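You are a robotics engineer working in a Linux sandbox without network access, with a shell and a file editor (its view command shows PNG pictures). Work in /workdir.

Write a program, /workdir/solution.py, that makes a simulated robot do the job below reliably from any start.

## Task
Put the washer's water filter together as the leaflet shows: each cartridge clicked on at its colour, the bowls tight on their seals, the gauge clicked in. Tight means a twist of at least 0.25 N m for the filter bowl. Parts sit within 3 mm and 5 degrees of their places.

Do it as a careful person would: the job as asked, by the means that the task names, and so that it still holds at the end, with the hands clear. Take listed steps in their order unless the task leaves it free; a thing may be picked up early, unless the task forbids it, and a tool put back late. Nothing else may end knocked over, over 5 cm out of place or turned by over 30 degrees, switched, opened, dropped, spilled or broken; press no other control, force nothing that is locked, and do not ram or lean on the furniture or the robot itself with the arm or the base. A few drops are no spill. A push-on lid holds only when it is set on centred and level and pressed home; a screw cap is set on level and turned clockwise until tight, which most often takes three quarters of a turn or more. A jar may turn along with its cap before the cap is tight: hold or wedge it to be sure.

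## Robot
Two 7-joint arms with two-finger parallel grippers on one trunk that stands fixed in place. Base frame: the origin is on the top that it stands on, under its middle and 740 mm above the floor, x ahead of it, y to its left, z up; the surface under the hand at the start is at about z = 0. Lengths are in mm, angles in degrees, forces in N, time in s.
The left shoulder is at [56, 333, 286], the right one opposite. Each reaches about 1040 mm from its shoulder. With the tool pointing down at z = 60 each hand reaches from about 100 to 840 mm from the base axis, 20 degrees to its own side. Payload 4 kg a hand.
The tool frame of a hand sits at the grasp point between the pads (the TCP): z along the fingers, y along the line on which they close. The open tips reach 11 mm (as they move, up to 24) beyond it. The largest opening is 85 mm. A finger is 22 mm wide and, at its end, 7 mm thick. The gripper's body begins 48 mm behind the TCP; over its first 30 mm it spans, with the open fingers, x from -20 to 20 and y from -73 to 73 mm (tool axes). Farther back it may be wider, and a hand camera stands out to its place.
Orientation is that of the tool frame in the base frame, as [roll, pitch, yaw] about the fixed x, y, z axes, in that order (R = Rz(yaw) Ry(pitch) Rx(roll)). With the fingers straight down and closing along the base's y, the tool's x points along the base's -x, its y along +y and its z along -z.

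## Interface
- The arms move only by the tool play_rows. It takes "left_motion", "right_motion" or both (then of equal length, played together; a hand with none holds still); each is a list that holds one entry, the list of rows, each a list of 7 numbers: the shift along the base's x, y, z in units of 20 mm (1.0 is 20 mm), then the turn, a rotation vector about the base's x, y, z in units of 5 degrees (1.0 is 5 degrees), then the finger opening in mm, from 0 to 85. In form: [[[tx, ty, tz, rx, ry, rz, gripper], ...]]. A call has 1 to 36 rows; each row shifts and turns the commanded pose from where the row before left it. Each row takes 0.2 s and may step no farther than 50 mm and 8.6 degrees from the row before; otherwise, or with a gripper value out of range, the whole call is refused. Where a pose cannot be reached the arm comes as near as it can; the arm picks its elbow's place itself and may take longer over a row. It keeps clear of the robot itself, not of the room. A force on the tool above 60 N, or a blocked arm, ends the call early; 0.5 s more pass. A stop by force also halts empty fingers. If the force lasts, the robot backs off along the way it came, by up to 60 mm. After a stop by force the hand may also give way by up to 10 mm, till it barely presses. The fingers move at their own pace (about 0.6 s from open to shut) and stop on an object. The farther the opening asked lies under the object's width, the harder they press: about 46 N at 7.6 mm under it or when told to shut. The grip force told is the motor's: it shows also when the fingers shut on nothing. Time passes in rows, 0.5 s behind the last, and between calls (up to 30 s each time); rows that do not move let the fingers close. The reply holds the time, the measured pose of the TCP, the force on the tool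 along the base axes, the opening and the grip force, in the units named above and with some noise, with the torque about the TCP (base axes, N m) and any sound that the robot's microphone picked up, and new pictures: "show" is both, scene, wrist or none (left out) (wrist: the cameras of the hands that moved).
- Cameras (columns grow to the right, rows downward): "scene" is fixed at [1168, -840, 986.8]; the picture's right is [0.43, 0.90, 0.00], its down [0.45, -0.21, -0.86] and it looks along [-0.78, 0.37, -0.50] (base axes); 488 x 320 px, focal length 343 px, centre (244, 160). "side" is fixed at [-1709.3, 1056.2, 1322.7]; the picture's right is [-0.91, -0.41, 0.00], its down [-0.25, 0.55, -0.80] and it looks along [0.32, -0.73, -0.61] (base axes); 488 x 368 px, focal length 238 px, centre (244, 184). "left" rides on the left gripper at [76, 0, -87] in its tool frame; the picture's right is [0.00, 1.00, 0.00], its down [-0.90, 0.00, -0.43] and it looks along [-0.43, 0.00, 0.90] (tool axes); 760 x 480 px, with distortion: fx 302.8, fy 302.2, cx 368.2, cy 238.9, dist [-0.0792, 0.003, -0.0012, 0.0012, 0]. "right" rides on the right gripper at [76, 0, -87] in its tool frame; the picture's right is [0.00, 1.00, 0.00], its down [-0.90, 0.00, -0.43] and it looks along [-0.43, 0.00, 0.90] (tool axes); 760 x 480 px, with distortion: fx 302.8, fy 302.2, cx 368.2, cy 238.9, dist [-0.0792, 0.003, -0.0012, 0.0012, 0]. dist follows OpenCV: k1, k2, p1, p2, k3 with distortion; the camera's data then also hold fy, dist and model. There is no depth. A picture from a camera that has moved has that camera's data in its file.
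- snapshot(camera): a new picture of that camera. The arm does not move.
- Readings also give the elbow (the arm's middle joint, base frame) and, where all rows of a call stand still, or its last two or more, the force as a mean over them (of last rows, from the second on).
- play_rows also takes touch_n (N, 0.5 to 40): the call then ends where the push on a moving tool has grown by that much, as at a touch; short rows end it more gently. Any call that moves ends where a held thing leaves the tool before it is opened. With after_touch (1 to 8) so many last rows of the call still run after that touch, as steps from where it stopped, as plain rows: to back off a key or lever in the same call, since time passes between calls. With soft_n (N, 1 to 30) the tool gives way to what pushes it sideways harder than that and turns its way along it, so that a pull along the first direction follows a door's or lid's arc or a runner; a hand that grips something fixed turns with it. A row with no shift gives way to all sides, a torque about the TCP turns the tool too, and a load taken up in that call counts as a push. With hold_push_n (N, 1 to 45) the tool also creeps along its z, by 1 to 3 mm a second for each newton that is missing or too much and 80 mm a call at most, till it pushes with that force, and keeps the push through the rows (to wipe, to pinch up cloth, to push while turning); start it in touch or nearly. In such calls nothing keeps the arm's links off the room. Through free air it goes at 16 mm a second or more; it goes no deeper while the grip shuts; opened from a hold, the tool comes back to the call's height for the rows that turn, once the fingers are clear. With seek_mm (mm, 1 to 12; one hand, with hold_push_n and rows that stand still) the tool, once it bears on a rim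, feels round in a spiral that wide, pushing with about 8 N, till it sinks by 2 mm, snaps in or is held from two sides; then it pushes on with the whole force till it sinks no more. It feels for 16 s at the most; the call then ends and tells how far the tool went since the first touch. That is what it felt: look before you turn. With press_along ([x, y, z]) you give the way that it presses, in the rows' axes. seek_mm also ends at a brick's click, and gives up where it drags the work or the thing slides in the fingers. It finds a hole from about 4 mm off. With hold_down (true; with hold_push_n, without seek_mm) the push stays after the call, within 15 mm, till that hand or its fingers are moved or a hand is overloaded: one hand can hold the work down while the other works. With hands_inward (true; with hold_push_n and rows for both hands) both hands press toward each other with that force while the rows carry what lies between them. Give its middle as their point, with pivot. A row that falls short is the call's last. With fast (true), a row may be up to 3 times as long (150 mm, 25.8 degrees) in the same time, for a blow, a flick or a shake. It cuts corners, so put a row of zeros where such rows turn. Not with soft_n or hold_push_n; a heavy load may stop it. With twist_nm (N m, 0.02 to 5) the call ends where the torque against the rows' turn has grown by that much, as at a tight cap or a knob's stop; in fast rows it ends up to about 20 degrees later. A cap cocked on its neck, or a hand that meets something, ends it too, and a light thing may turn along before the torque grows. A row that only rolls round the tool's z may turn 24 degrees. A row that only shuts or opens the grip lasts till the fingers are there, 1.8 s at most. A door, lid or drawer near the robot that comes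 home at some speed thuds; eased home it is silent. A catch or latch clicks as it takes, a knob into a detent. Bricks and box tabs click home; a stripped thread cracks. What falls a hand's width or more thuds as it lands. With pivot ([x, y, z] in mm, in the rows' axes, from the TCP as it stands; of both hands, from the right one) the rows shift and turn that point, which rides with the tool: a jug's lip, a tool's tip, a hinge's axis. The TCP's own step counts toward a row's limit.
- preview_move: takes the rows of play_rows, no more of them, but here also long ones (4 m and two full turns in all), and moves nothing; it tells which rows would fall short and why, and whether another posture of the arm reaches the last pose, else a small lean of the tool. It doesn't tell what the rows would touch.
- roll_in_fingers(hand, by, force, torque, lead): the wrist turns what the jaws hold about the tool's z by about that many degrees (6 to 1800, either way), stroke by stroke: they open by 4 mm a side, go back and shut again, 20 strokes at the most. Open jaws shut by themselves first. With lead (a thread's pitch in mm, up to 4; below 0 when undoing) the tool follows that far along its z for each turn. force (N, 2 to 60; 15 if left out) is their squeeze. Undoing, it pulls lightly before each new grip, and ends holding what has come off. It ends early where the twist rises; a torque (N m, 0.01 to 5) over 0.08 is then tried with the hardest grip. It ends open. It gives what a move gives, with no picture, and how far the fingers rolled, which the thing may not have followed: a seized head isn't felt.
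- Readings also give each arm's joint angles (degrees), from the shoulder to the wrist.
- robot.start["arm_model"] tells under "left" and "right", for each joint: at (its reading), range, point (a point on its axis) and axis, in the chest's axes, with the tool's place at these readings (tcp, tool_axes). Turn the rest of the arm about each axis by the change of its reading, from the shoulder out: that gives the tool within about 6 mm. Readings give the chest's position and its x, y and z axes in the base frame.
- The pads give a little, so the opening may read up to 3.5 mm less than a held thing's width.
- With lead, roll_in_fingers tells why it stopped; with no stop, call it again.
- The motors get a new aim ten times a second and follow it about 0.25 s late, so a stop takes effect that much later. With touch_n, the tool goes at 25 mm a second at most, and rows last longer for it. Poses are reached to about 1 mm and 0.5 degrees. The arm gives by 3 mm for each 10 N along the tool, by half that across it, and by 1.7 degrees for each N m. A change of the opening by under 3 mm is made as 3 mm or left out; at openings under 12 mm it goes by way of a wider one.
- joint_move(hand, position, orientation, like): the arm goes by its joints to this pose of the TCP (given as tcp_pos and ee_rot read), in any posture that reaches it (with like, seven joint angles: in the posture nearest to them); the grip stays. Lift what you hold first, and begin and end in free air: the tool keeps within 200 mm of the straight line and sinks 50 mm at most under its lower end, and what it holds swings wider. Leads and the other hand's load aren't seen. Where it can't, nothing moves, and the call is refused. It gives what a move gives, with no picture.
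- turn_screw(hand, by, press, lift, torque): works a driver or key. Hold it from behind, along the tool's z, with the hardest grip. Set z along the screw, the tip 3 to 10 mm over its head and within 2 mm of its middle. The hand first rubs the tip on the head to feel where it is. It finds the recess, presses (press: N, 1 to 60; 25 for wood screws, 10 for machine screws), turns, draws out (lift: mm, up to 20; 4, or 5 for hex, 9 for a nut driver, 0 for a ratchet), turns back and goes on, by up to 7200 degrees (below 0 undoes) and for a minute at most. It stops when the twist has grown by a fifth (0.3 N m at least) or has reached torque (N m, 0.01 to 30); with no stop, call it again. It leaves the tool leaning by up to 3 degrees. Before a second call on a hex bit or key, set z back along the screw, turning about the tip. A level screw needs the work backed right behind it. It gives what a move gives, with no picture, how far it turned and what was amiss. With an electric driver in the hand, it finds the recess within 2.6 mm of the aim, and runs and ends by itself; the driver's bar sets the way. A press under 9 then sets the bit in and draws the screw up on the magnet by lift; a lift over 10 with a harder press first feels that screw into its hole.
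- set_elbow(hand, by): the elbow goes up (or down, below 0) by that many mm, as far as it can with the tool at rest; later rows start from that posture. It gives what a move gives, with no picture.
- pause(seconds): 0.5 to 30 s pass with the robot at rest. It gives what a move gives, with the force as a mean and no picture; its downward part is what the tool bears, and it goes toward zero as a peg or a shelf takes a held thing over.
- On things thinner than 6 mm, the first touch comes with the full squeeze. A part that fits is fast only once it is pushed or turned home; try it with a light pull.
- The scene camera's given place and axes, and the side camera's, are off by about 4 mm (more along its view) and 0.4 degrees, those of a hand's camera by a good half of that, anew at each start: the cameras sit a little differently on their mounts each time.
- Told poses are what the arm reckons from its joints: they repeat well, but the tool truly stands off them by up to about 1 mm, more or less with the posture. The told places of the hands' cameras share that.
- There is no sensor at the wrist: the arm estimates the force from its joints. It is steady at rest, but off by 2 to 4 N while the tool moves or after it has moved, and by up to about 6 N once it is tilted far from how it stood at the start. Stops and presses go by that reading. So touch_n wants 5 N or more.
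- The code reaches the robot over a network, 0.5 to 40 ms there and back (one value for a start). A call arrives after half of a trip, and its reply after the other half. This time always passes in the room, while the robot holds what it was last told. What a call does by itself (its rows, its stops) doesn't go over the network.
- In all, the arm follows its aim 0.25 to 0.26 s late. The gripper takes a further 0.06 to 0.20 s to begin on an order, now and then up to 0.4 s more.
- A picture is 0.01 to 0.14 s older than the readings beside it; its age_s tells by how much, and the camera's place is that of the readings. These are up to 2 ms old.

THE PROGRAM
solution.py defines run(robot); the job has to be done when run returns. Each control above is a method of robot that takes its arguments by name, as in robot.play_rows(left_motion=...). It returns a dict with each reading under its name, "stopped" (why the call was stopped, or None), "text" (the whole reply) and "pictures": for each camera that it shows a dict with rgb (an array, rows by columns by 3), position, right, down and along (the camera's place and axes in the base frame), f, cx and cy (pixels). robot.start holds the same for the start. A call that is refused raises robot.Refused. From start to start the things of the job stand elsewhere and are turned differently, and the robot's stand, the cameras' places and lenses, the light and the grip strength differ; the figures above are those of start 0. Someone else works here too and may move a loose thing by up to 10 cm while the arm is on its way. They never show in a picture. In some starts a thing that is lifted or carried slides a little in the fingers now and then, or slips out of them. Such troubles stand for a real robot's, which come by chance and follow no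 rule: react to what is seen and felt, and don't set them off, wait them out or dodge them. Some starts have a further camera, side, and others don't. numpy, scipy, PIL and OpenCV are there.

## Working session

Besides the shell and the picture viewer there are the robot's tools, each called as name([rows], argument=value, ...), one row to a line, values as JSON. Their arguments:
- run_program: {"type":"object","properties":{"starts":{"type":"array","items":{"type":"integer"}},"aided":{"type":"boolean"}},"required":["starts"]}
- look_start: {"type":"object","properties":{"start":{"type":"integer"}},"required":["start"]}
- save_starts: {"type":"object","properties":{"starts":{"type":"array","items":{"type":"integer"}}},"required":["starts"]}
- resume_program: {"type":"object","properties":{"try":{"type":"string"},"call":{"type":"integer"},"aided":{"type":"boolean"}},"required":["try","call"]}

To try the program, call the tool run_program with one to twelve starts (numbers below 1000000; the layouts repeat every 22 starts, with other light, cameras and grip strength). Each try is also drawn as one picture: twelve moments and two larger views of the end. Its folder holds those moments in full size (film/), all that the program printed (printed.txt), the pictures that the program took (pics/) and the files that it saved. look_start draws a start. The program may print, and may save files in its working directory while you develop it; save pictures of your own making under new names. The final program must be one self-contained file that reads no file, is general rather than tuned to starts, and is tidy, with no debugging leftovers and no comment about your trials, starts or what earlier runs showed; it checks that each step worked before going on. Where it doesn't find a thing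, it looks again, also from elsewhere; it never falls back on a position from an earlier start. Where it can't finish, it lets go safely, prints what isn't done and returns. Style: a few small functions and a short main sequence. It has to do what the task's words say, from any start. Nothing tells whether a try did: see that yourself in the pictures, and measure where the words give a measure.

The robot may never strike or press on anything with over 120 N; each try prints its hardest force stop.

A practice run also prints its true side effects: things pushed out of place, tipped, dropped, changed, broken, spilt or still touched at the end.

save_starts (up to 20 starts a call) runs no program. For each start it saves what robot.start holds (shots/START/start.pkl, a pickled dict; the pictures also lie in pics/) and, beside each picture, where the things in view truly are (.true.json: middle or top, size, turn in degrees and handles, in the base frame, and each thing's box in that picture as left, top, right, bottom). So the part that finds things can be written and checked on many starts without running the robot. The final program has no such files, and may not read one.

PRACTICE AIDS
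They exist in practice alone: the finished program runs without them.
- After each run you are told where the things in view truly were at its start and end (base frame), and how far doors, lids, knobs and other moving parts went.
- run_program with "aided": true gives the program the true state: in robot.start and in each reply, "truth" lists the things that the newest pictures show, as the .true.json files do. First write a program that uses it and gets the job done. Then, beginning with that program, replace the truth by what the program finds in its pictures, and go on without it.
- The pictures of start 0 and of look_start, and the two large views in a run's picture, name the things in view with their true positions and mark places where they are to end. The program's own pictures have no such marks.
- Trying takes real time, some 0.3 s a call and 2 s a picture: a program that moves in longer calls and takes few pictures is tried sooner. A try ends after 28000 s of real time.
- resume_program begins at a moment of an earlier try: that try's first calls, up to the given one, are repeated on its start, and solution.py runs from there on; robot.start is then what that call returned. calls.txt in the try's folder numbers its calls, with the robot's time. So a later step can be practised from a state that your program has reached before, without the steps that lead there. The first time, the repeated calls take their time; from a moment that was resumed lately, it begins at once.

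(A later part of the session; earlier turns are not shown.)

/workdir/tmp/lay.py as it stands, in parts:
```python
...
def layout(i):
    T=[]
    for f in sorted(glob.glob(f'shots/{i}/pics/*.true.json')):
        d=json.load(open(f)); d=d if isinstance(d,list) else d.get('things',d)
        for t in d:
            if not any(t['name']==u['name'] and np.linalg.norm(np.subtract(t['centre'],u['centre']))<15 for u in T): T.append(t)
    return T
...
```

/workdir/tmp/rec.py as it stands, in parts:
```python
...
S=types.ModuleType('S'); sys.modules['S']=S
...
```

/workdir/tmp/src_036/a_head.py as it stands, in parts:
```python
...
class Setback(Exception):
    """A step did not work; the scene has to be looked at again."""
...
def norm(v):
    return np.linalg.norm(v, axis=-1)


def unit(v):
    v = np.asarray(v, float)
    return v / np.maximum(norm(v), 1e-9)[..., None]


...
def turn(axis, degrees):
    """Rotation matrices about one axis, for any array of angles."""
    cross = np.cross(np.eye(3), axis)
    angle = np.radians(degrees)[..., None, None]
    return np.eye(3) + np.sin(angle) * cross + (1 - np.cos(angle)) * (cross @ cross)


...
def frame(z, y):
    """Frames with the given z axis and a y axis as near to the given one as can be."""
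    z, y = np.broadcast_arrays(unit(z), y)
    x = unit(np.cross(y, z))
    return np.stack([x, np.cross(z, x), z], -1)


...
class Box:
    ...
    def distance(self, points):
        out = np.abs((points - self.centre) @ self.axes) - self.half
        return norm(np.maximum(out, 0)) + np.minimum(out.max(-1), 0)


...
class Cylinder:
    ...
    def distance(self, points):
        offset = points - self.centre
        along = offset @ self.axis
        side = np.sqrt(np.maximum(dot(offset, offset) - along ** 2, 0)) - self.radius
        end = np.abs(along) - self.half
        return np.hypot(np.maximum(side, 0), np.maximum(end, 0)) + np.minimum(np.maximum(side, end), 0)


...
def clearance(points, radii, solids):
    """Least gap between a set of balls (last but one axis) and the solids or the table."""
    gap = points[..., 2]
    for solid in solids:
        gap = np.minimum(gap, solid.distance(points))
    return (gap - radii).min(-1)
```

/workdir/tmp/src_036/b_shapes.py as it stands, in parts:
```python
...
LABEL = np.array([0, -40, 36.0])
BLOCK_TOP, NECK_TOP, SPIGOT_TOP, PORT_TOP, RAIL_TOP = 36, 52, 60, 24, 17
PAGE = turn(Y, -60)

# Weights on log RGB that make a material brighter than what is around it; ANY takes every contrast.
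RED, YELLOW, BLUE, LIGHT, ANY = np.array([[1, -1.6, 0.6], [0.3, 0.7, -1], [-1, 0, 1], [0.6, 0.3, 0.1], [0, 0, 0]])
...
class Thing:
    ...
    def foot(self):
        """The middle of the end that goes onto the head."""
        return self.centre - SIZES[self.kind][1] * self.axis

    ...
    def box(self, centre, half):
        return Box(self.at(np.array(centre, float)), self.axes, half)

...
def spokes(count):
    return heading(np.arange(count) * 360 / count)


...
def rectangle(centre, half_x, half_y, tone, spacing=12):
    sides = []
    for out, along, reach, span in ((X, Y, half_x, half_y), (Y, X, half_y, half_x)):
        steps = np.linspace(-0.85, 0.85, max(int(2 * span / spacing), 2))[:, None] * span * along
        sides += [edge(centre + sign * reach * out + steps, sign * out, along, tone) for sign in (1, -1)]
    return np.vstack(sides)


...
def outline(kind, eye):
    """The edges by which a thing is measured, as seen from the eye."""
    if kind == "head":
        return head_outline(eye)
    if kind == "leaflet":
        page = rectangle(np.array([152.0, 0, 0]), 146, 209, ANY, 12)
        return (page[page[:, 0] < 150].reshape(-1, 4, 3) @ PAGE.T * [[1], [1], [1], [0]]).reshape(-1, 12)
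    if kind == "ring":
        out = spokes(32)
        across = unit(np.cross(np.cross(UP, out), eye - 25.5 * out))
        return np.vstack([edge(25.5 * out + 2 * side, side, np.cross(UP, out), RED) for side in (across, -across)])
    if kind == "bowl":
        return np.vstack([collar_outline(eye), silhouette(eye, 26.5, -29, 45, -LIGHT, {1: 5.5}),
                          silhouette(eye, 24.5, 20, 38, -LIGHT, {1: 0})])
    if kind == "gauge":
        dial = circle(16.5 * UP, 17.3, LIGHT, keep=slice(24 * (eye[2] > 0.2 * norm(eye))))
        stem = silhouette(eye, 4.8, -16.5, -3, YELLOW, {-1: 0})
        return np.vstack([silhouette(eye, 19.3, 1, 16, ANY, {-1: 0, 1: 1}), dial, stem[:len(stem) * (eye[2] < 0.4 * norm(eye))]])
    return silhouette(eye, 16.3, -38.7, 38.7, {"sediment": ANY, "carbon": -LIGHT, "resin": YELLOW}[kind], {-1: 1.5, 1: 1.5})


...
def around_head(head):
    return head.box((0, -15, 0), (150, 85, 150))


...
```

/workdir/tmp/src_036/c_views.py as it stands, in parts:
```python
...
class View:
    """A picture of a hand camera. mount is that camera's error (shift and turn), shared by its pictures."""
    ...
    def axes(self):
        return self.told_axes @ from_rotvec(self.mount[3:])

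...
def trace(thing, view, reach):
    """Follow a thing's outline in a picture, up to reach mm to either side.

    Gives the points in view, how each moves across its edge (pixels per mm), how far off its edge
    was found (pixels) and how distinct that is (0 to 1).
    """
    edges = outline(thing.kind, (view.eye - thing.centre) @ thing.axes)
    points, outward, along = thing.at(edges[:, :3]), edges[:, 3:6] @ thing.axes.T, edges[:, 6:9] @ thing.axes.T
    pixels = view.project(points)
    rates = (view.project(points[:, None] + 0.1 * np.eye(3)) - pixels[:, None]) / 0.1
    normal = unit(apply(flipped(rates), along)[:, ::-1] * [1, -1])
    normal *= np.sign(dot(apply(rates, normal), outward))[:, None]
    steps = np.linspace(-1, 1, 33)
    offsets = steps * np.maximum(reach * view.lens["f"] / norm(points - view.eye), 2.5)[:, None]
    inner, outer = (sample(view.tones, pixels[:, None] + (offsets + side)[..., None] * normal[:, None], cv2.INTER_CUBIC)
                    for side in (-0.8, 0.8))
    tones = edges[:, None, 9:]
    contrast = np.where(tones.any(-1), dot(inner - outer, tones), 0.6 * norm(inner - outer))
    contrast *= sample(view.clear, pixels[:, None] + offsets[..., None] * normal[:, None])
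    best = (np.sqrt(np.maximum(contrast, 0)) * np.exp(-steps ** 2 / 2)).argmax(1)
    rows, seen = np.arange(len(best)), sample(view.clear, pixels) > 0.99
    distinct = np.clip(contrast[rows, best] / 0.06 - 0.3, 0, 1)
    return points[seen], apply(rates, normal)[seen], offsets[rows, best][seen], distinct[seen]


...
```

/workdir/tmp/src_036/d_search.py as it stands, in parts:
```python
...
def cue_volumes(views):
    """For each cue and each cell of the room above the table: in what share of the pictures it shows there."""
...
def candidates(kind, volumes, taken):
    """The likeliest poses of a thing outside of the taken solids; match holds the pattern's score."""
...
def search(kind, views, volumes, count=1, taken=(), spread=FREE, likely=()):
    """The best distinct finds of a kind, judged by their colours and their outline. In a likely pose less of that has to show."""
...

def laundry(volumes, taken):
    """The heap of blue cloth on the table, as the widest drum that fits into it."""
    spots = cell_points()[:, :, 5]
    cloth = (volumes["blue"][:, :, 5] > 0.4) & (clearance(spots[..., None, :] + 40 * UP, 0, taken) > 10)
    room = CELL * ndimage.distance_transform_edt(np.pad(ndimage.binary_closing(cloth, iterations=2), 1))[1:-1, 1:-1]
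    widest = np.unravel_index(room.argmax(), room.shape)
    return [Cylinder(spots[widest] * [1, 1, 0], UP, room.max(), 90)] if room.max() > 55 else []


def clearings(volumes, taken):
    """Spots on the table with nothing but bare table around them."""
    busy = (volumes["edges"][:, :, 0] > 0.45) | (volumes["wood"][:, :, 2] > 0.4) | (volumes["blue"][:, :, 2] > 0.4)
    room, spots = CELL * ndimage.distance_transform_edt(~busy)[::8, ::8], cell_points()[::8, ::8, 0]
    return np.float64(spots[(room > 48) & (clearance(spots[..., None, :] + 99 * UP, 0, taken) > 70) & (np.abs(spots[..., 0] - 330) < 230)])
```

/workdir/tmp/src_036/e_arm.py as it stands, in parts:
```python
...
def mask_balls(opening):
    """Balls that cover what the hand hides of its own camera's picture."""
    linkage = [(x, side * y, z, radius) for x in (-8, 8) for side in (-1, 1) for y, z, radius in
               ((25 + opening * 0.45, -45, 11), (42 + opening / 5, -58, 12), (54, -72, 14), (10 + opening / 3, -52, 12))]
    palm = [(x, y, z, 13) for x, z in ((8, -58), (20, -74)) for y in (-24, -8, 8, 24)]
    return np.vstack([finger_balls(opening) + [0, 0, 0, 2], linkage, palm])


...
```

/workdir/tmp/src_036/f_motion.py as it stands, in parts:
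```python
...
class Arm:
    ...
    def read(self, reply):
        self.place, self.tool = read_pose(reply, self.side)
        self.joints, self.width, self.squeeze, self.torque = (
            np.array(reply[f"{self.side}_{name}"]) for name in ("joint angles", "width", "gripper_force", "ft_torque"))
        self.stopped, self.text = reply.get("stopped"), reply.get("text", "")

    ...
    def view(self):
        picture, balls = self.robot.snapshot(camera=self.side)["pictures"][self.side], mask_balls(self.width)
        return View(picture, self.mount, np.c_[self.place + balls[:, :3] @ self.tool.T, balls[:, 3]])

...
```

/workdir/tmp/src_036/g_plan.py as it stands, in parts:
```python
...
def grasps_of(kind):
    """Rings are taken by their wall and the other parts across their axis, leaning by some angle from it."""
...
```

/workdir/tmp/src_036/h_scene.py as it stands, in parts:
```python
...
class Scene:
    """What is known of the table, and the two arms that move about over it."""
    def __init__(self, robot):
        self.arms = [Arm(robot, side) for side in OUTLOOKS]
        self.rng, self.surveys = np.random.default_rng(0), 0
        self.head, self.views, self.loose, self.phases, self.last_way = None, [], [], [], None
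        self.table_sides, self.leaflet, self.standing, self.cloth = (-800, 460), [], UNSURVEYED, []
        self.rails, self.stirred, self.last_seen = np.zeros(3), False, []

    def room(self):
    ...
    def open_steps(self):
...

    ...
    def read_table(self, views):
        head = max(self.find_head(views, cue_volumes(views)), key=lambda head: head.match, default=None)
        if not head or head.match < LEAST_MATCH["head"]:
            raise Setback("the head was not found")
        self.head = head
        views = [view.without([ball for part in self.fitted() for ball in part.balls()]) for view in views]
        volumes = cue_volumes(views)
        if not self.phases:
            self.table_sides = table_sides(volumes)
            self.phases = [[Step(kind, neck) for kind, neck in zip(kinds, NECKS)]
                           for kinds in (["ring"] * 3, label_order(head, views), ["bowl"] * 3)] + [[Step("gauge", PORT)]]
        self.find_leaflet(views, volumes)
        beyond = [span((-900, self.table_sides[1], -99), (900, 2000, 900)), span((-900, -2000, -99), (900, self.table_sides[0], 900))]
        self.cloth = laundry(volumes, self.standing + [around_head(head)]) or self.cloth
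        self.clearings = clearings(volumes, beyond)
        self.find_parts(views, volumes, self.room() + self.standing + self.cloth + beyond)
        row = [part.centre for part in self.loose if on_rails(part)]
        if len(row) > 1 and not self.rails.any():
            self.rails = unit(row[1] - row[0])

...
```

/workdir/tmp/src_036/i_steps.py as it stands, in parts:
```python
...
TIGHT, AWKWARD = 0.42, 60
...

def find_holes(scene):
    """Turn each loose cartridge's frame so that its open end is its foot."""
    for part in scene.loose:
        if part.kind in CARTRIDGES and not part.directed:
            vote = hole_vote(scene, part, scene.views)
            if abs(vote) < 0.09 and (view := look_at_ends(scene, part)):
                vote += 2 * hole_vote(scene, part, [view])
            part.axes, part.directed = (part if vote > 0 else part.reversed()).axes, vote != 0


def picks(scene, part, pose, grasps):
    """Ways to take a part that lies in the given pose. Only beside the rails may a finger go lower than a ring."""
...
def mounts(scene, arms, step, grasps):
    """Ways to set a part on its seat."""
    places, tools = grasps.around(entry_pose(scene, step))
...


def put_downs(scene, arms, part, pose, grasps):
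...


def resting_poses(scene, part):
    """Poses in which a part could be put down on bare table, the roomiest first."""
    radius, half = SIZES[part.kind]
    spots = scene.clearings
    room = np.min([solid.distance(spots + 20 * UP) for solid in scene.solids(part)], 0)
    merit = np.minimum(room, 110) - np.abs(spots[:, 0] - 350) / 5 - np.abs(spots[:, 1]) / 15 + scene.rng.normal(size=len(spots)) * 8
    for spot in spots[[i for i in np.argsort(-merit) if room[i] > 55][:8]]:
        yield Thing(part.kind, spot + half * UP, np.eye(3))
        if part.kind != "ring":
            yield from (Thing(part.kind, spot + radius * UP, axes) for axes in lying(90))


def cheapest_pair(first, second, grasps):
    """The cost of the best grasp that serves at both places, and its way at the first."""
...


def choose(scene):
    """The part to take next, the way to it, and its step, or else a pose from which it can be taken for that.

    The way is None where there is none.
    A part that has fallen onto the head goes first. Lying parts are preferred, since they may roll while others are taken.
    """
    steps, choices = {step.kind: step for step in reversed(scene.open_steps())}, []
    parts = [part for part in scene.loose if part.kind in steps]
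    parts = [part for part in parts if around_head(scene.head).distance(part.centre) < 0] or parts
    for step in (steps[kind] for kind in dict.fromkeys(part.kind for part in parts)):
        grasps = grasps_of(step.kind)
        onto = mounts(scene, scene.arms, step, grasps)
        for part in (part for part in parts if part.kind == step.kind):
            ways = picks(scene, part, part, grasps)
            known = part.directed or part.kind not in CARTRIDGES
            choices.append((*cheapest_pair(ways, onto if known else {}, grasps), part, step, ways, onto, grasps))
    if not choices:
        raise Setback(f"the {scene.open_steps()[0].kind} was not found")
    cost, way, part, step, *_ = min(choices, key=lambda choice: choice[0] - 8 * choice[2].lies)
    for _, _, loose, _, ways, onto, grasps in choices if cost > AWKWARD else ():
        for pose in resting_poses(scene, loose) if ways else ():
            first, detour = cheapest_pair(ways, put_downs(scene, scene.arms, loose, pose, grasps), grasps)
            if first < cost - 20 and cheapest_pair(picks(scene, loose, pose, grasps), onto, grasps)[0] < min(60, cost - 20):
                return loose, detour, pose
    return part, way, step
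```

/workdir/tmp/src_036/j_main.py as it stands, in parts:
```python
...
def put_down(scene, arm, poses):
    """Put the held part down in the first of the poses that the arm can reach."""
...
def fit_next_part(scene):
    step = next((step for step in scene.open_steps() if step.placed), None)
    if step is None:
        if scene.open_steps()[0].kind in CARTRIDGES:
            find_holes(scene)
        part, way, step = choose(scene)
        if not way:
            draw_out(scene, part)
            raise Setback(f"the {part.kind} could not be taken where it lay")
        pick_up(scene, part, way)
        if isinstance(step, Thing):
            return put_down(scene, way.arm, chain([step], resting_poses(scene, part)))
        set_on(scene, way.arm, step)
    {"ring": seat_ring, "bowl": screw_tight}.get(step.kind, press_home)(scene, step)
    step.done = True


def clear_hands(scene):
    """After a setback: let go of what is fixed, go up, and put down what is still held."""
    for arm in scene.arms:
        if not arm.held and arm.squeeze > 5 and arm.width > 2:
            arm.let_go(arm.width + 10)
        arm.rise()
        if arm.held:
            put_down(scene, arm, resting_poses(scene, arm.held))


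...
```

```bash
cd /workdir && cat src/*.py > solution.py
cat tmp/rs.py; cat runs/038_start19/pics/012_left.json | head -c 700; echo; ls runs | tr '\n' ' '
```

```text
from first import *
def rescene(f):
    r,views=later(f); sc=S.Scene(Rb); sc.head=S.Thing(**r['head']); sc.phases=[[S.Step(**s) for s in p] for p in r['phases']]; sc.surveys=1
    m=re.search(r'== survey \d+s \[(\S+)\s+(\S+)\]',open(os.path.dirname(f)+'/printed.txt').read()); sc.table_sides=[float(m[1]),float(m[2])]
    sc.views=views; sc.read_table(views); return r,sc
if __name__=='__main__':
  for f in sys.argv[1:]:
    r,sc=rescene(f); print(f[8:],'head %.2f'%sc.head.match,''.join('D' if s.done else 'p' if s.placed else '.' for p in sc.phases for s in p),*['%s %.2f %s t%.0f;'%(t.kind,t.match,t.centre.round(),S.angle_between(t.axis,S.UP)) for t in sc.loose],flush=True)
{"position": [224.5, 399.9, 337.0], "right": [-0.0026, 1.0, 0.0], "down": [0.9031, 0.0024, 0.4294], "along": [0.4294, 0.0011, -0.9031], "f": 302.8, "cx": 368.2, "cy": 238.9, "fy": 302.2, "dist": [-0.0792, 0.003, -0.0012, 0.0012, 0], "model": "radial", "age_s": 0.1}
002_start0 003_start3 004_start3 005_start3 006_start3 007_start25 008_start25 009_start25 010_start25 011_start3 012_start0 012_start1 012_start10 012_start2 012_start4 012_start5 012_start6 012_start7 012_start8 012_start9 013_start10 013_start22 013_start26 013_start29 013_start30 013_start6 014_start29 015_start29 016_start0 017_start0 018_start25 018_start3 018_start9 019_start22 020_start22 021_start26 021_start30 021_start5 022_start5 023_start2 023_start30 023_start5 023_start7 024_start23 024_start28 024_start31 024_start32 024_start47 025_start47 026_start47 027_start11 027_start12 027_start13 027_start14 027_start15 028_start13 028_start44 028_start48 028_start69 029_start46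 029_start51 029_start55 030_start55 031_start55 032_start46 033_start46 033_start51 034_start70 034_start72 034_start76 034_start79 035_start11 035_start44 036_start76 036_start80 036_start83 037_start16 038_start18 038_start19 038_start20 038_start21 040_start19 
```

```bash
cd /workdir && cat tmp/first.py && python3 - <<'E'
import re
def sub(f,a,b):
    s=open(f).read(); assert s.count(a)==1,(f,a,s.count(a)); open(f,'w').write(s.replace(a,b))
sub('src/b_shapes.py',"BLOCK_TOP, NECK_TOP, SPIGOT_TOP, PORT_TOP, RAIL_TOP = 36, 52, 60, 24, 17\n",
 "BLOCK_TOP, NECK_TOP, SPIGOT_TOP, PORT_TOP, RAIL_TOP = 36, 52, 60, 24, 17\nBOARD = np.array([102.5, 90, 8])\n")
sub('src/b_shapes.py','''    if kind == "ring":
        out = spokes(32)''','''    if kind == "board":
        sides = rectangle(np.zeros(3), *BOARD[:2], YELLOW)
        sides[:, 2] = BOARD[2] * (dot(eye - sides[:, :3], sides[:, 3:6]) < 0)
        return sides
    if kind == "ring":
        out = spokes(32)''')
sub('src/d_search.py','''    if kind == "ring":
        tilted''','''    if kind == "board":
        inside, outside = (rectangle(BOARD * UP, *(BOARD[:2] + margin), ANY, 20)[:, :3] for margin in (-8, 8))
        return [(turn(UP, np.arange(0, 180, 3)), (0, 0), [("wood", 1, inside), ("wood", -1, outside)])]
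    if kind == "ring":
        tilted''')
sub('src/d_search.py','''def laundry(volumes, taken):''','''def find_boards(views, volumes):
    """The wooden boards on which the parts are laid out, as boxes that reach up over them."""
    boards = []
    for guess in candidates("board", volumes, []):
        if guess.match > 0.55 and all(board.distance(guess.centre) > 0 for board in boards):
            boards.append(fit(guess, views, FLAT, reaches=(6, 5, 4)).box((0, 0, 0), (*BOARD[:2], 150)))
    return boards


def laundry(volumes, taken):''')
E
cat > tmp/frompics.py <<'E'
import sys,os,json,glob,pickle,re,types,numpy as np,cv2
exec(compile(''.join(open(f).read() for f in sorted(glob.glob('/workdir/src/*.py'))),'S','exec'),(S:=types.ModuleType('S')).__dict__) if not sys.modules.setdefault('S',None) and False else None
E
cat > tmp/frompics.py <<'E'
import sys,os,json,glob,pickle,re,numpy as np,cv2
os.system('cat /workdir/src/*.py > /workdir/tmp/cur.py')
import cur as S
class Rb:
    Refused=RuntimeError
def robot(n):
    r=Rb(); r.start=pickle.load(open(f'/workdir/shots/{n%22}/start.pkl','rb')); return r
def load(f,mount,width=85):
    p=json.load(open(f[:-4]+'.json')); p={k:np.array(v) if isinstance(v,list) else v for k,v in p.items()}; p['rgb']=cv2.imread(f)[...,::-1].copy()
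    x=-0.43*p['along']-0.903*p['down']; tool=S.frame(np.cross(x,p['right']),p['right']); tcp=p['position']-tool@S.CAMERA_AT
    b=S.mask_balls(width); return S.View(p,mount,np.c_[tcp+b[:,:3]@tool.T,b[:,3]])
def first_scene(d):
    n=int(d.split('start')[1]); sc=S.Scene(robot(n)); sc.surveys=1
    fs=[f for f in sorted(glob.glob(d+'/pics/*.png')) if not os.path.basename(f).startswith('000') and re.search('left|right',f)][:12]
    sc.views=[load(f,sc.arms['right' in os.path.basename(f)].mount) for f in fs]; sc.read_table(sc.views); return sc
RUNS='017_start0 024_start23 023_start2 024_start47 028_start48 023_start5 024_start28 023_start7 023_start30 024_start31 024_start32 027_start11 027_start12 028_start13 027_start14 027_start15 037_start16 036_start83 038_start18 038_start19 038_start20 038_start21'.split()
E
cat > tmp/z1.py <<'E'
from frompics import *
os.chdir('/workdir'); from lay import layout
np.set_printoptions(precision=1,suppress=True)
for i in map(int,sys.argv[1].split(',')):
    sc=first_scene('/workdir/runs/'+RUNS[i]); vol=S.cue_volumes(sc.views)
    c=S.candidates('board',vol,[]); B=S.find_boards(sc.views,vol); T=[t for t in layout(i) if t['name'] in('seal board','bowl board')]
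    s=f"{i} {[round(float(x.match),2) for x in c]} "
    for b in B:
        t=min(T,key=lambda t:np.linalg.norm(b.centre[:2]-t['centre'][:2])); e=b.centre[:2]-t['centre'][:2]
        s+=f" B{e if np.abs(e).max()<100 else '?'} {(np.degrees(np.arctan2(b.axes[1,0],b.axes[0,0]))-t['yaw']+90)%180-90:.1f}"
    for p in sc.loose:
        if p.lies and p.kind not in('ring','gauge') and p.lowest>4:
            a=S.unit(np.cross(S.UP,p.axis)); ds=np.arange(0,200)
            w=min((np.argmax(np.max([b.distance(p.centre+sg*ds[:,None]*a) for sg in(1,-1)],0)>0) for b in B if b.distance(p.centre)<5),default=-1)
            s+=f" | {p.kind[:3]} {w} low{p.lowest:.0f}"
    print(s,flush=True)
    sc.views=[]; sc.arms=None; pickle.dump({k:v for k,v in vars(sc).items()}|{'boards':B},open(f'/workdir/tmp/sc_{i}.pkl','wb'))
E
cd tmp && (timeout 560 python3 z1.py 19,0,1,2,3,4,5,6,7,8,9 > z1a.txt 2>&1 & timeout 560 python3 z1.py 10,11,12,13,14,15,16,17,18,20,21 > z1b.txt 2>&1; wait); cat z1a.txt z1b.txt | cut -c1-260 | head -40
```

```text
from rec import *
import json,re,os
CAM=np.array([[0,1,0],[-.9,0,-.43],[-.43,0,.9]]).T; u,_,v=np.linalg.svd(CAM); CAM=u@v
START=pickle.load(open('/workdir/shots/0/start.pkl','rb'))
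class Rb: start=START
def load(f,mount,w=85):
    lens=json.load(open(f.replace('.png','.json'))); lens['position']=np.array(lens['position']); lens['rgb']=cv2.imread(f)[...,::-1]
    tool=np.array([lens['right'],lens['down'],lens['along']]).T@CAM.T; place=lens['position']-tool@S.CAMERA_AT; b=S.mask_balls(w)
    v=S.View(lens,mount,np.c_[place+b[:,:3]@tool.T,b[:,3]]); v.place,v.tool=place,tool; return v
def first(run):
    """scene and the views of a run's first survey"""
    sc=S.Scene(Rb); mounts={a.side:a.mount for a in sc.arms}; views=[]; right=False
    for f in sorted(glob.glob(f'{run}/pics/*.png'),key=lambda p:int(p.split('/')[-1].split('_')[0])):
        if '/000_' in f: continue
        side=f[:-4].split('_')[-1]; v=load(f,mounts[side])
        if v.place[2]<240 or (right and side=='left'): break
        right=side=='right'; views.append(v)
    sc.views=views; sc.surveys=1
    return sc,views
def later(f):
    r=pickle.load(open(f,'rb')); ms={}
    return r,[view(p,ms.setdefault(p['side'],p['mount'])) for p in r['views']]
19 [0.79, 0.79, 0.42, 0.4, 0.35, 0.33]  B[-0.4 -0.1] -0.5 B[-0.1  3.1] -0.2 | sed 2 low9 | car 62 low7 | bow 71 low8
0 [0.87, 0.55, 0.32, 0.32, 0.27, 0.22]  B[-0.3 -0.2] 0.5 | sed 13 low8 | bow -1 low7 | bow -1 low8 | bow -1 low8
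1 [0.93, 0.79, 0.33, 0.32, 0.3, 0.2]  B[ 0.9 -0.5] 0.0 B? -3.5 | sed 69 low8
2 [0.89, 0.56, 0.35, 0.32, 0.28, 0.2]  B[-0.2 -0.5] -0.3 B? -9.6 | res 23 low8 | bow 39 low8 | bow 50 low8 | bow 20 low8
3 [0.76, 0.66, 0.51, 0.4, 0.37, 0.3]  B[0.1 0.5] 0.5 B[ 0.  -2.3] -0.3 | car 25 low9 | bow 33 low7
4 [0.85, 0.67, 0.37, 0.33, 0.32, 0.25]  B[-0.9  0.1] -0.2 B? 8.1 | car 36 low9 | res 22 low8 | bow 0 low7 | bow 11 low7
5 [0.78, 0.72, 0.39, 0.37, 0.29, 0.28]  B[ 0.3 -0.4] 0.2 B[-0.  -2.2] -0.4 | car 26 low8 | res 30 low8 | bow 3 low8 | bow 27 low7
6 [0.83, 0.69, 0.32, 0.3, 0.29, 0.29]  B[-0.6 -0.8] -0.1 B[-1.2 -2. ] 0.4 | car 13 low7 | res 4 low7 | bow 72 low8 | bow 52 low7
10 [0.9, 0.77, 0.5, 0.35, 0.34, 0.34]  B[-0.1  0.3] -0.3 B[ 0.4 -2.3] 0.2 | bow 43 low8
11 [0.74, 0.62, 0.48, 0.39, 0.38, 0.3]  B[0.4 0.5] -0.0 B? -14.6 | sed 34 low10 | car 41 low8 | res 36 low8 | bow 35 low7 | bow 90 low8
12 [0.96, 0.75, 0.43, 0.37, 0.32, 0.32]  B[ 0.  -0.1] -0.0 B[ 0.3 -3. ] 0.2 | bow 46 low7 | bow 77 low8
Traceback (most recent call last):
  File "/workdir/tmp/z1.py", line 5, in <module>
    sc=first_scene('/workdir/runs/'+RUNS[i]); vol=S.cue_volumes(sc.views)
  File "/workdir/tmp/frompics.py", line 15, in first_scene
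    sc.views=[load(f,sc.arms['right' in os.path.basename(f)].mount) for f in fs]; sc.read_table(sc.views); return sc
                                                                                  ~~~~~~~~~~~~~^^^^^^^^^^
  File "/workdir/tmp/cur.py", line 1250, in read_table
    self.find_parts(views, volumes, self.room() + self.standing + self.cloth + beyond)
    ~~~~~~~~~~~~~~~^^^^^^^^^^^^^^^^^^^^^^^^^^^^^^^^^^^^^^^^^^^^^^^^^^^^^^^^^^^^^^^^^^^
  File "/workdir/tmp/cur.py", line 1263, in find_parts
    for part in search(kind, views, volumes, len(wanted), taken + head_solids(self.head) * (kind != "ring"), likely=likely):
                ~~~~~~^^^^^^^^^^^^^^^^^^^^^^^^^^^^^^^^^^^^^^^^^^^^^^^^^^^^^^^^^^^^^^^^^^^^^^^^^^^^^^^^^^^^^^^^^^^^^^^^^^^^^
  File "/workdir/tmp/cur.py", line 570, in search
    rough = [(guess.match, fit(guess, views, spread)) for guess in candidates(kind, volumes, taken)]
                           ~~~^^^^^^^^^^^^^^^^^^^^^^
  File "/workdir/tmp/cur.py", line 403, in fit
    points, rates, misses, distinct = map(np.concatenate, zip(*(trace(thing, view, reach) for view in views)))
                                                          ~~~^^^^^^^^^^^^^^^^^^^^^^^^^^^^^^^^^^^^^^^^^^^^^^^^
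  File "/workdir/tmp/cur.py", line 403, in <genexpr>
    points, rates, misses, distinct = map(np.concatenate, zip(*(trace(thing, view, reach) for view in views)))
                                                                ~~~~~^^^^^^^^^^^^^^^^^^^^
  File "/workdir/tmp/cur.py", line 372, in trace
    inner, outer = (sample(view.tones, pixels[:, None] + (offsets + side)[..., None] * normal[:, None], cv2.INTER_CUBIC)
    ^^^^^^^^^^^^
  File "/workdir/tmp/cur.py", line 372, in <genexpr>
    inner, outer = (sample(view.tones, pixels[:, None] + (offsets + side)[..., None] * normal[:, None], cv2.INTER_CUBIC)
                    ~~~~~~^^^^^^^^^^^^^^^^^^^^^^^^^^^^^^^^^^^^^^^^^^^^^^^^^^^^^^^^^^^^^^^^^^^^^^^^^^^^^^^^^^^^^^^^^^^^^^
  File "/workdir/tmp/cur.py", line 354, in sample
    grid = np.float32(pixels).reshape(len(pixels), -1, 2)
```

```bash
cd /workdir/tmp; tail -3 z1b.txt; tail -2 z1a.txt | cut -c1-200; cat > z2.py <<'E'
from frompics import *
t=S.trace
def trace(thing,view,reach):
    try: return t(thing,view,reach)
    except Exception as e: print(thing.kind,thing.centre,thing.axis,(view.eye-thing.centre)@thing.axes,e); raise SystemExit
S.trace=trace
first_scene('/workdir/runs/028_start13')
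E
timeout 300 python3 z2.py
```

```text
  File "/workdir/tmp/cur.py", line 354, in sample
    grid = np.float32(pixels).reshape(len(pixels), -1, 2)
ValueError: cannot reshape array of size 0 into shape (0,newaxis,2)
5 [0.78, 0.72, 0.39, 0.37, 0.29, 0.28]  B[ 0.3 -0.4] 0.2 B[-0.  -2.2] -0.4 | car 26 low8 | res 30 low8 | bow 3 low8 | bow 27 low7
6 [0.83, 0.69, 0.32, 0.3, 0.29, 0.29]  B[-0.6 -0.8] -0.1 B[-1.2 -2. ] 0.4 | car 13 low7 | res 4 low7 | bow 72 low8 | bow 52 low7
bowl [640.72048439 339.4445077   72.11421299] [ 0.50631976  0.78221022 -0.36302545] [-1.53788367e+01  2.70779664e-01 -8.06871922e+02] cannot reshape array of size 0 into shape (0,newaxis,2)
```

```bash
cd /workdir && python3 - <<'E'
def sub(f,a,b):
    s=open(f).read(); assert s.count(a)==1,(f,a,s.count(a)); open(f,'w').write(s.replace(a,b))
sub('src/c_views.py','''    edges = outline(thing.kind, (view.eye - thing.centre) @ thing.axes)
''','''    edges = outline(thing.kind, (view.eye - thing.centre) @ thing.axes)
    if not len(edges):
        return np.empty((0, 3)), np.empty((0, 3)), np.empty(0), np.empty(0)
''')
sub('src/d_search.py','guess.match > 0.55 and all(board','guess.match > 0.45 and all(board')
sub('src/h_scene.py','''        self.rails, self.stirred, self.last_seen = np.zeros(3), False, []
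''','''        self.rails, self.stirred, self.last_seen, self.boards = np.zeros(3), False, [], []
''')
sub('src/h_scene.py','''        self.clearings = clearings(volumes, beyond)
''','''        self.boards, self.clearings = find_boards(views, volumes), clearings(volumes, beyond)
''')
sub('src/i_steps.py','''def find_holes(scene):
    """Turn each loose cartridge's frame so that its open end is its foot."""
    for part in scene.loose:
''','''def find_holes(scene, parts):
    """Turn each cartridge's frame so that its open end is its foot."""
    for part in parts:
''')
s=open('src/i_steps.py').read()
s=s[:s.index('def choose(scene):')]+'''def best_pick(scene, parts):
    """One of the parts, the way to it (or None), and its step, or else a pose from which it can be taken for that.

    Lying parts are preferred, since they may roll while others are taken.
    """
    find_holes(scene, parts)
    choices = []
    for kind in dict.fromkeys(part.kind for part in parts):
        step, grasps = next(step for step in chain(*scene.phases) if step.kind == kind and not step.placed), grasps_of(kind)
        onto = mounts(scene, scene.arms, step, grasps)
        for part in (part for part in parts if part.kind == kind):
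            ways = picks(scene, part, part, grasps)
            ready = step in scene.open_steps() and (part.directed or kind not in CARTRIDGES)
            choices.append((*cheapest_pair(ways, onto if ready else {}, grasps), part, step, ways, onto, grasps))
    cost, way, part, step, *_ = min(choices, key=lambda choice: choice[0] - 8 * choice[2].lies)
    for _, _, loose, _, ways, onto, grasps in choices if cost > AWKWARD else ():
        for pose in resting_poses(scene, loose) if ways else ():
            first, detour = cheapest_pair(ways, put_downs(scene, scene.arms, loose, pose, grasps), grasps)
            if first < cost - 20 and cheapest_pair(picks(scene, loose, pose, grasps), onto, grasps)[0] < min(AWKWARD, cost - 20):
                return loose, detour, pose
    return part, way, step


def teetering(parts, board):
    """Those parts that lie so near a board's edge that a touch of the board could roll them off, the nearest first."""
    def overhang(part):
        roll = SIZES[part.kind][0] / 2 * unit(np.cross(UP, part.axis))
        return max(board.distance(part.centre + roll), board.distance(part.centre - roll))

    rollers = [part for part in parts if part.kind in (*CARTRIDGES, "bowl") and part.lies and part.lowest > BOARD[2] / 2]
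    return sorted((part for part in rollers if board.distance(part.centre) < 5 and overhang(part) > 0), key=overhang, reverse=True)


def choose(scene):
    """What to take next. A part that has fallen onto the head goes first, then one that teeters on a board in use."""
    due = [part for part in scene.loose if any(part.kind == step.kind for step in scene.open_steps())]
    if not due:
        raise Setback(f"the {scene.open_steps()[0].kind} was not found")
    strays = [part for part in due if around_head(scene.head).distance(part.centre) < 0]
    boards = [board for board in scene.boards if not strays and any(board.distance(part.centre) < 40 for part in due)]
    for part in (part for board in boards for part in teetering(scene.loose, board)):
        _, way, aim = best_pick(scene, [part])
        if way:
            return part, way, aim
    return best_pick(scene, strays or due)
'''
open('src/i_steps.py','w').write(s)
sub('src/j_main.py','''        if scene.open_steps()[0].kind in CARTRIDGES:
            find_holes(scene)
''','')
E
cd tmp && sed -i 's/sc.views=\[\]; sc.arms=None; /sc.views=[]; /' z1.py && python3 - <<'E'
s=open('/workdir/tmp/z1.py').read()
s=s[:s.index("    sc.views=[]; ")]+'''    S.look_at_ends=lambda *a: None
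    for phase in (0,2):
        if any(S.teetering(sc.loose,b) for b in B):
            P=[];cp=S.cheapest_pair
            def spy(*a): r=cp(*a); P.append(round(float(r[0]))if np.isfinite(r[0]) else -1); return r
            S.cheapest_pair=spy; part,way,aim=S.choose(sc); S.cheapest_pair=cp
            print('   phase',phase,[[p.kind for p in S.teetering(sc.loose,b)] for b in B],'->',part.kind,part.centre,part.directed,way and (way.arm.side,round(way.cost)),getattr(aim,'centre','step'),P,flush=True)
        for p in sc.phases[:2]:
            for st in p: st.placed=st.done=True
        sc.loose=[p for p in sc.loose if p.kind in('bowl','gauge')]
'''
open('/workdir/tmp/z1.py','w').write(s)
E
(timeout 570 python3 z1.py 19,6,4,5,7,8,9 > z1a.txt 2>&1 & (sleep 2; timeout 565 python3 z1.py 13,14,15,16,17,18,20,21,0 > z1b.txt 2>&1); wait); cat z1a.txt z1b.txt | cut -c1-260 | head -50
```

```text
19 [0.79, 0.79, 0.42, 0.4, 0.35, 0.33]  B[-0.4 -0.1] -0.5 B[-0.1  3.1] -0.2 | sed 2 low9 | car 62 low7 | bow 71 low8
   phase 0 [['sediment'], []] -> sediment [394.5 259.   24.9] True ('left', 14) [ 348. -536.   39.] [-1, 50, 8]
6 [0.83, 0.69, 0.32, 0.3, 0.29, 0.29]  B[-0.6 -0.8] -0.1 B[-1.2 -2. ] 0.4 | car 13 low7 | res 4 low7 | bow 72 low8 | bow 52 low7
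   phase 0 [['resin'], []] -> resin [347.1  94.3  23. ] True ('right', 9) [380. -24.  39.] [-1, 30, 6]
4 [0.85, 0.67, 0.37, 0.33, 0.32, 0.25]  B[-0.9  0.1] -0.2 B? 8.1 | car 36 low9 | res 22 low8 | bow 0 low7 | bow 11 low7
   phase 0 [[], ['bowl', 'bowl']] -> ring [245.6 196.4  19.1] False ('right', 2) step [16, 20, 16]
   phase 2 [[], ['bowl', 'bowl']] -> bowl [ 374.9 -236.7   34.3] False ('left', 21) step [40]
5 [0.78, 0.72, 0.39, 0.37, 0.29, 0.28]  B[ 0.3 -0.4] 0.2 B[-0.  -2.2] -0.4 | car 26 low8 | res 30 low8 | bow 3 low8 | bow 27 low7
   phase 0 [[], ['bowl']] -> ring [246.5 167.6  18.8] False ('right', 3) step [19, 20, 21]
   phase 2 [[], ['bowl']] -> bowl [ 364.3 -274.9   34.7] False ('left', 10) step [26]
7 [0.97, 0.78, 0.37, 0.33, 0.23, 0.23]  B[-0.7 -0.6] 0.4 B? 11.6 | sed 65 low9 | bow 81 low8 | bow 16 low7
8 [0.89, 0.76, 0.4, 0.39, 0.36, 0.35]  B[-0.7 -1.3] 0.2 B[-0.2 -2.9] 0.2 | sed 42 low8 | car 8 low7 | bow 70 low8
   phase 0 [['carbon'], []] -> carbon [362.9 400.7  23.2] False ('right', 6) [348. 488.  16.] [-1, -1, 26, 29]
9 [0.87, 0.68, 0.48, 0.38, 0.3, 0.25]  B[1.  0.9] -0.1 B[-0.2  1.8] -0.2 | res 6 low7 | bow 38 low7 | bow 46 low7
   phase 0 [['resin'], []] -> resin [310.7  48.6  22.7] False ('right', 7) [348. -24.  39.] [-1, 28, 8]
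13 [0.87, 0.72, 0.42, 0.26, 0.21, 0.21]  B[ 0.6 -0.8] -0.3 B? -8.4 | car 74 low8 | res 73 low8 | bow 68 low7 | bow 33 low8
14 [0.91, 0.69, 0.39, 0.33, 0.26, 0.26]  B[-0.4 -0.9] 0.3 B? 23.4 | car 80 low8 | bow 0 low8
   phase 0 [[], ['bowl']] -> ring [233.8 241.3  18.7] False ('right', 2) step [18, 43, 16]
   phase 2 [[], ['bowl']] -> bowl [ 301.3 -197.8   34.9] False ('right', 9) step [29]
15 [0.79, 0.76, 0.5, 0.36, 0.27, 0.26]  B[ 0.1 -0.5] 0.1 B[-0.9 -3. ] 0.3 | sed 20 low9 | bow 63 low7 | bow 47 low7
16 [0.93, 0.67, 0.39, 0.38, 0.34, 0.34]  B[0.3 0.1] 0.0 B[-0.9 -2.1] 0.0 | res 6 low8 | bow 65 low7 | bow 69 low8
   phase 0 [['resin'], []] -> resin [307.1 148.4  23.5] False ('right', 9) [348. 424.  39.] [-1, 30, 11]
17 [0.96, 0.75, 0.37, 0.37, 0.35, 0.34]  B[-0.5 -0.5] -0.0 B[-0.4 -2.5] 0.1 | res 31 low7 | bow 40 low7
18 [0.89, 0.71, 0.36, 0.35, 0.33, 0.31]  B[ 0.4 -0.3] -0.7 B? 3.7 | res 34 low8 | bow 42 low7 | bow 72 low7
20 [0.89, 0.73, 0.44, 0.34, 0.34, 0.33]  B[-0.1  0.2] -0.3 B[ 0.2 -2.6] 0.1 | sed 106 low10 | car 5 low8 | bow 84 low7 | bow 28 low7
   phase 0 [['carbon'], []] -> carbon [362.4 445.6  24.5] True ('left', 11) [ 348. -408.   39.] [-1, 32, 11]
21 [0.93, 0.68, 0.43, 0.27, 0.23, 0.21]  B[0.8 0. ] 0.1 B[ 0.6 -3.1] 0.0 | res 79 low8 | bow 11 low7 | bow 25 low7
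   phase 0 [[], ['bowl']] -> ring [248.9 239.4  18.8] False ('right', 3) step [19, 20, 19]
   phase 2 [[], ['bowl']] -> bowl [ 370.4 -256.5   34. ] False ('left', 18) step [41]
```

```bash
cd /workdir
python3 - <<'E'
def sub(f,a,b):
    s=open(f).read(); assert s.count(a)==1,(f,a,s.count(a)); open(f,'w').write(s.replace(a,b))
sub('src/i_steps.py','roll = SIZES[part.kind][0] / 2 * unit(np.cross(UP, part.axis))','roll = (14 if part.kind == "bowl" else 5) * unit(np.cross(UP, part.axis))')
sub('src/i_steps.py','''    """Poses in which a part could be put down on bare table, the roomiest first."""''','''    """Poses in which a part could be put down on bare table; roomy, near and central spots come first."""''')
sub('src/i_steps.py','''    merit = np.minimum(room, 110) - np.abs(spots[:, 0] - 350) / 5 - np.abs(spots[:, 1]) / 15 + scene.rng.normal(size=len(spots)) * 8
''','''    merit = np.minimum(room, 100) - norm(spots - part.centre) / 12 - np.abs(spots[:, :2] - [350, 0]) @ [0.2, 0.07]
    merit += scene.rng.normal(size=len(spots)) * 8
''')
sub('src/j_main.py','put_down(scene, arm, resting_poses(scene, arm.held))','put_down(scene, arm, resting_poses(scene, arm.part))')
E
grep -H "slipped out" runs/0{18,21,23,24,27,28,37,38}_*/printed.txt | sed 's/runs\///; s/.printed.txt:Setback: the//; s/ slipped.*//' | uniq -c | awk '{printf "%s:%s x%s, ", $2,$3,$1}'; echo; cd tmp; (timeout 400 python3 z1.py 19,6 > z1a.txt 2>&1 & (sleep 2; timeout 400 python3 z1.py 20,9 > z1b.txt 2>&1); wait); cat z1a.txt z1b.txt | cut -c1-260 | head -20
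```

```text
018_start25:gauge x1, 018_start3:gauge x1, 018_start9:gauge x1, 021_start30:ring x2, 024_start28:ring x1, 024_start31:sediment x1, 024_start31:carbon x1, 024_start32:carbon x2, 024_start32:resin x1, 024_start32:bowl x1, 024_start47:ring x1, 027_start12:ring x1, 027_start13:carbon x1, 027_start14:ring x1, 027_start15:ring x1, 028_start44:sediment x1, 028_start69:ring x1, 038_start19:ring x1, 038_start20:ring x1, 038_start21:carbon x1, 
19 [0.79, 0.79, 0.42, 0.4, 0.35, 0.33]  B[-0.4 -0.1] -0.5 B[-0.1  3.1] -0.2 | sed 2 low9 | car 62 low7 | bow 71 low8
   phase 0 [['sediment'], []] -> sediment [394.5 259.   24.9] True ('right', 13) [348.  72.  39.] [-1, 51, 5]
6 [0.83, 0.69, 0.32, 0.3, 0.29, 0.29]  B[-0.6 -0.8] -0.1 B[-1.2 -2. ] 0.4 | car 13 low7 | res 4 low7 | bow 72 low8 | bow 52 low7
   phase 0 [['resin'], []] -> resin [347.1  94.3  23. ] True ('right', 9) [380. -24.  39.] [-1, 30, 6]
20 [0.89, 0.73, 0.44, 0.34, 0.34, 0.33]  B[-0.1  0.2] -0.3 B[ 0.2 -2.6] 0.1 | sed 106 low10 | car 5 low8 | bow 84 low7 | bow 28 low7
   phase 0 [['carbon'], []] -> carbon [362.4 445.6  24.5] True ('left', 11) [348. 552.  39.] [-1, 32, 13]
9 [0.87, 0.68, 0.48, 0.38, 0.3, 0.25]  B[1.  0.9] -0.1 B[-0.2  1.8] -0.2 | res 6 low7 | bow 38 low7 | bow 46 low7
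```

```bash
cd /workdir && python3 - <<'E'
def sub(f,a,b):
    s=open(f).read(); assert s.count(a)==1,(f,a,s.count(a)); open(f,'w').write(s.replace(a,b))
sub('src/d_search.py','''    return np.float64(spots[(room > 48) & (clearance(spots[..., None, :] + 99 * UP, 0, taken) > 70) & (np.abs(spots[..., 0] - 330) < 230)])''',
'''    inland = (clearance(spots[..., None, :] + 200 * UP, 0, taken) > 110) & (np.abs(spots[..., 0] - 330) < 230)
    return np.float64(spots[(room > 48) & inland])''')
sub('src/d_search.py','"""Spots on the table with nothing but bare table around them."""','"""Spots with nothing but bare table around them, well away from its sides."""')
E
cd tmp; cat >> z1.py <<'E'
    print('   spots',len(sc.clearings),sc.table_sides)
E
(timeout 400 python3 z1.py 19,9 > z1a.txt 2>&1 & (sleep 2; timeout 400 python3 z1.py 20,1 > z1b.txt 2>&1); wait); cat z1a.txt z1b.txt | grep '^  ' | cut -c1-200 | head -20; cd ..; cat src/*.py > solution.py; python3 -c "import solution"; python3 tmp/unused.py; rm -rf tmp/src_041; cp -r src tmp/src_041
```

```text
   phase 0 [['sediment'], []] -> sediment [394.5 259.   24.9] True ('right', 13) [348.  72.  39.] [-1, 51, 5]
   spots 72 [np.float64(-632.0), np.float64(560.0)]
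   spots 66 [np.float64(-732.0), np.float64(460.0)]
   phase 0 [['carbon'], []] -> carbon [362.4 445.6  24.5] True ('left', 11) [316. 168.  39.] [-1, 32, 4]
   spots 55 [np.float64(-532.0), np.float64(660.0)]
   spots 62 [np.float64(-732.0), np.float64(460.0)]
def run
[(37, 'patterns'), (30, 'screw_tight'), (25, 'trace'), (24, 'pick_up'), (23, 'outline'), (22, 'find_ways'), (21, 'best_pick'), (19, 'read_table')] 191
139
```

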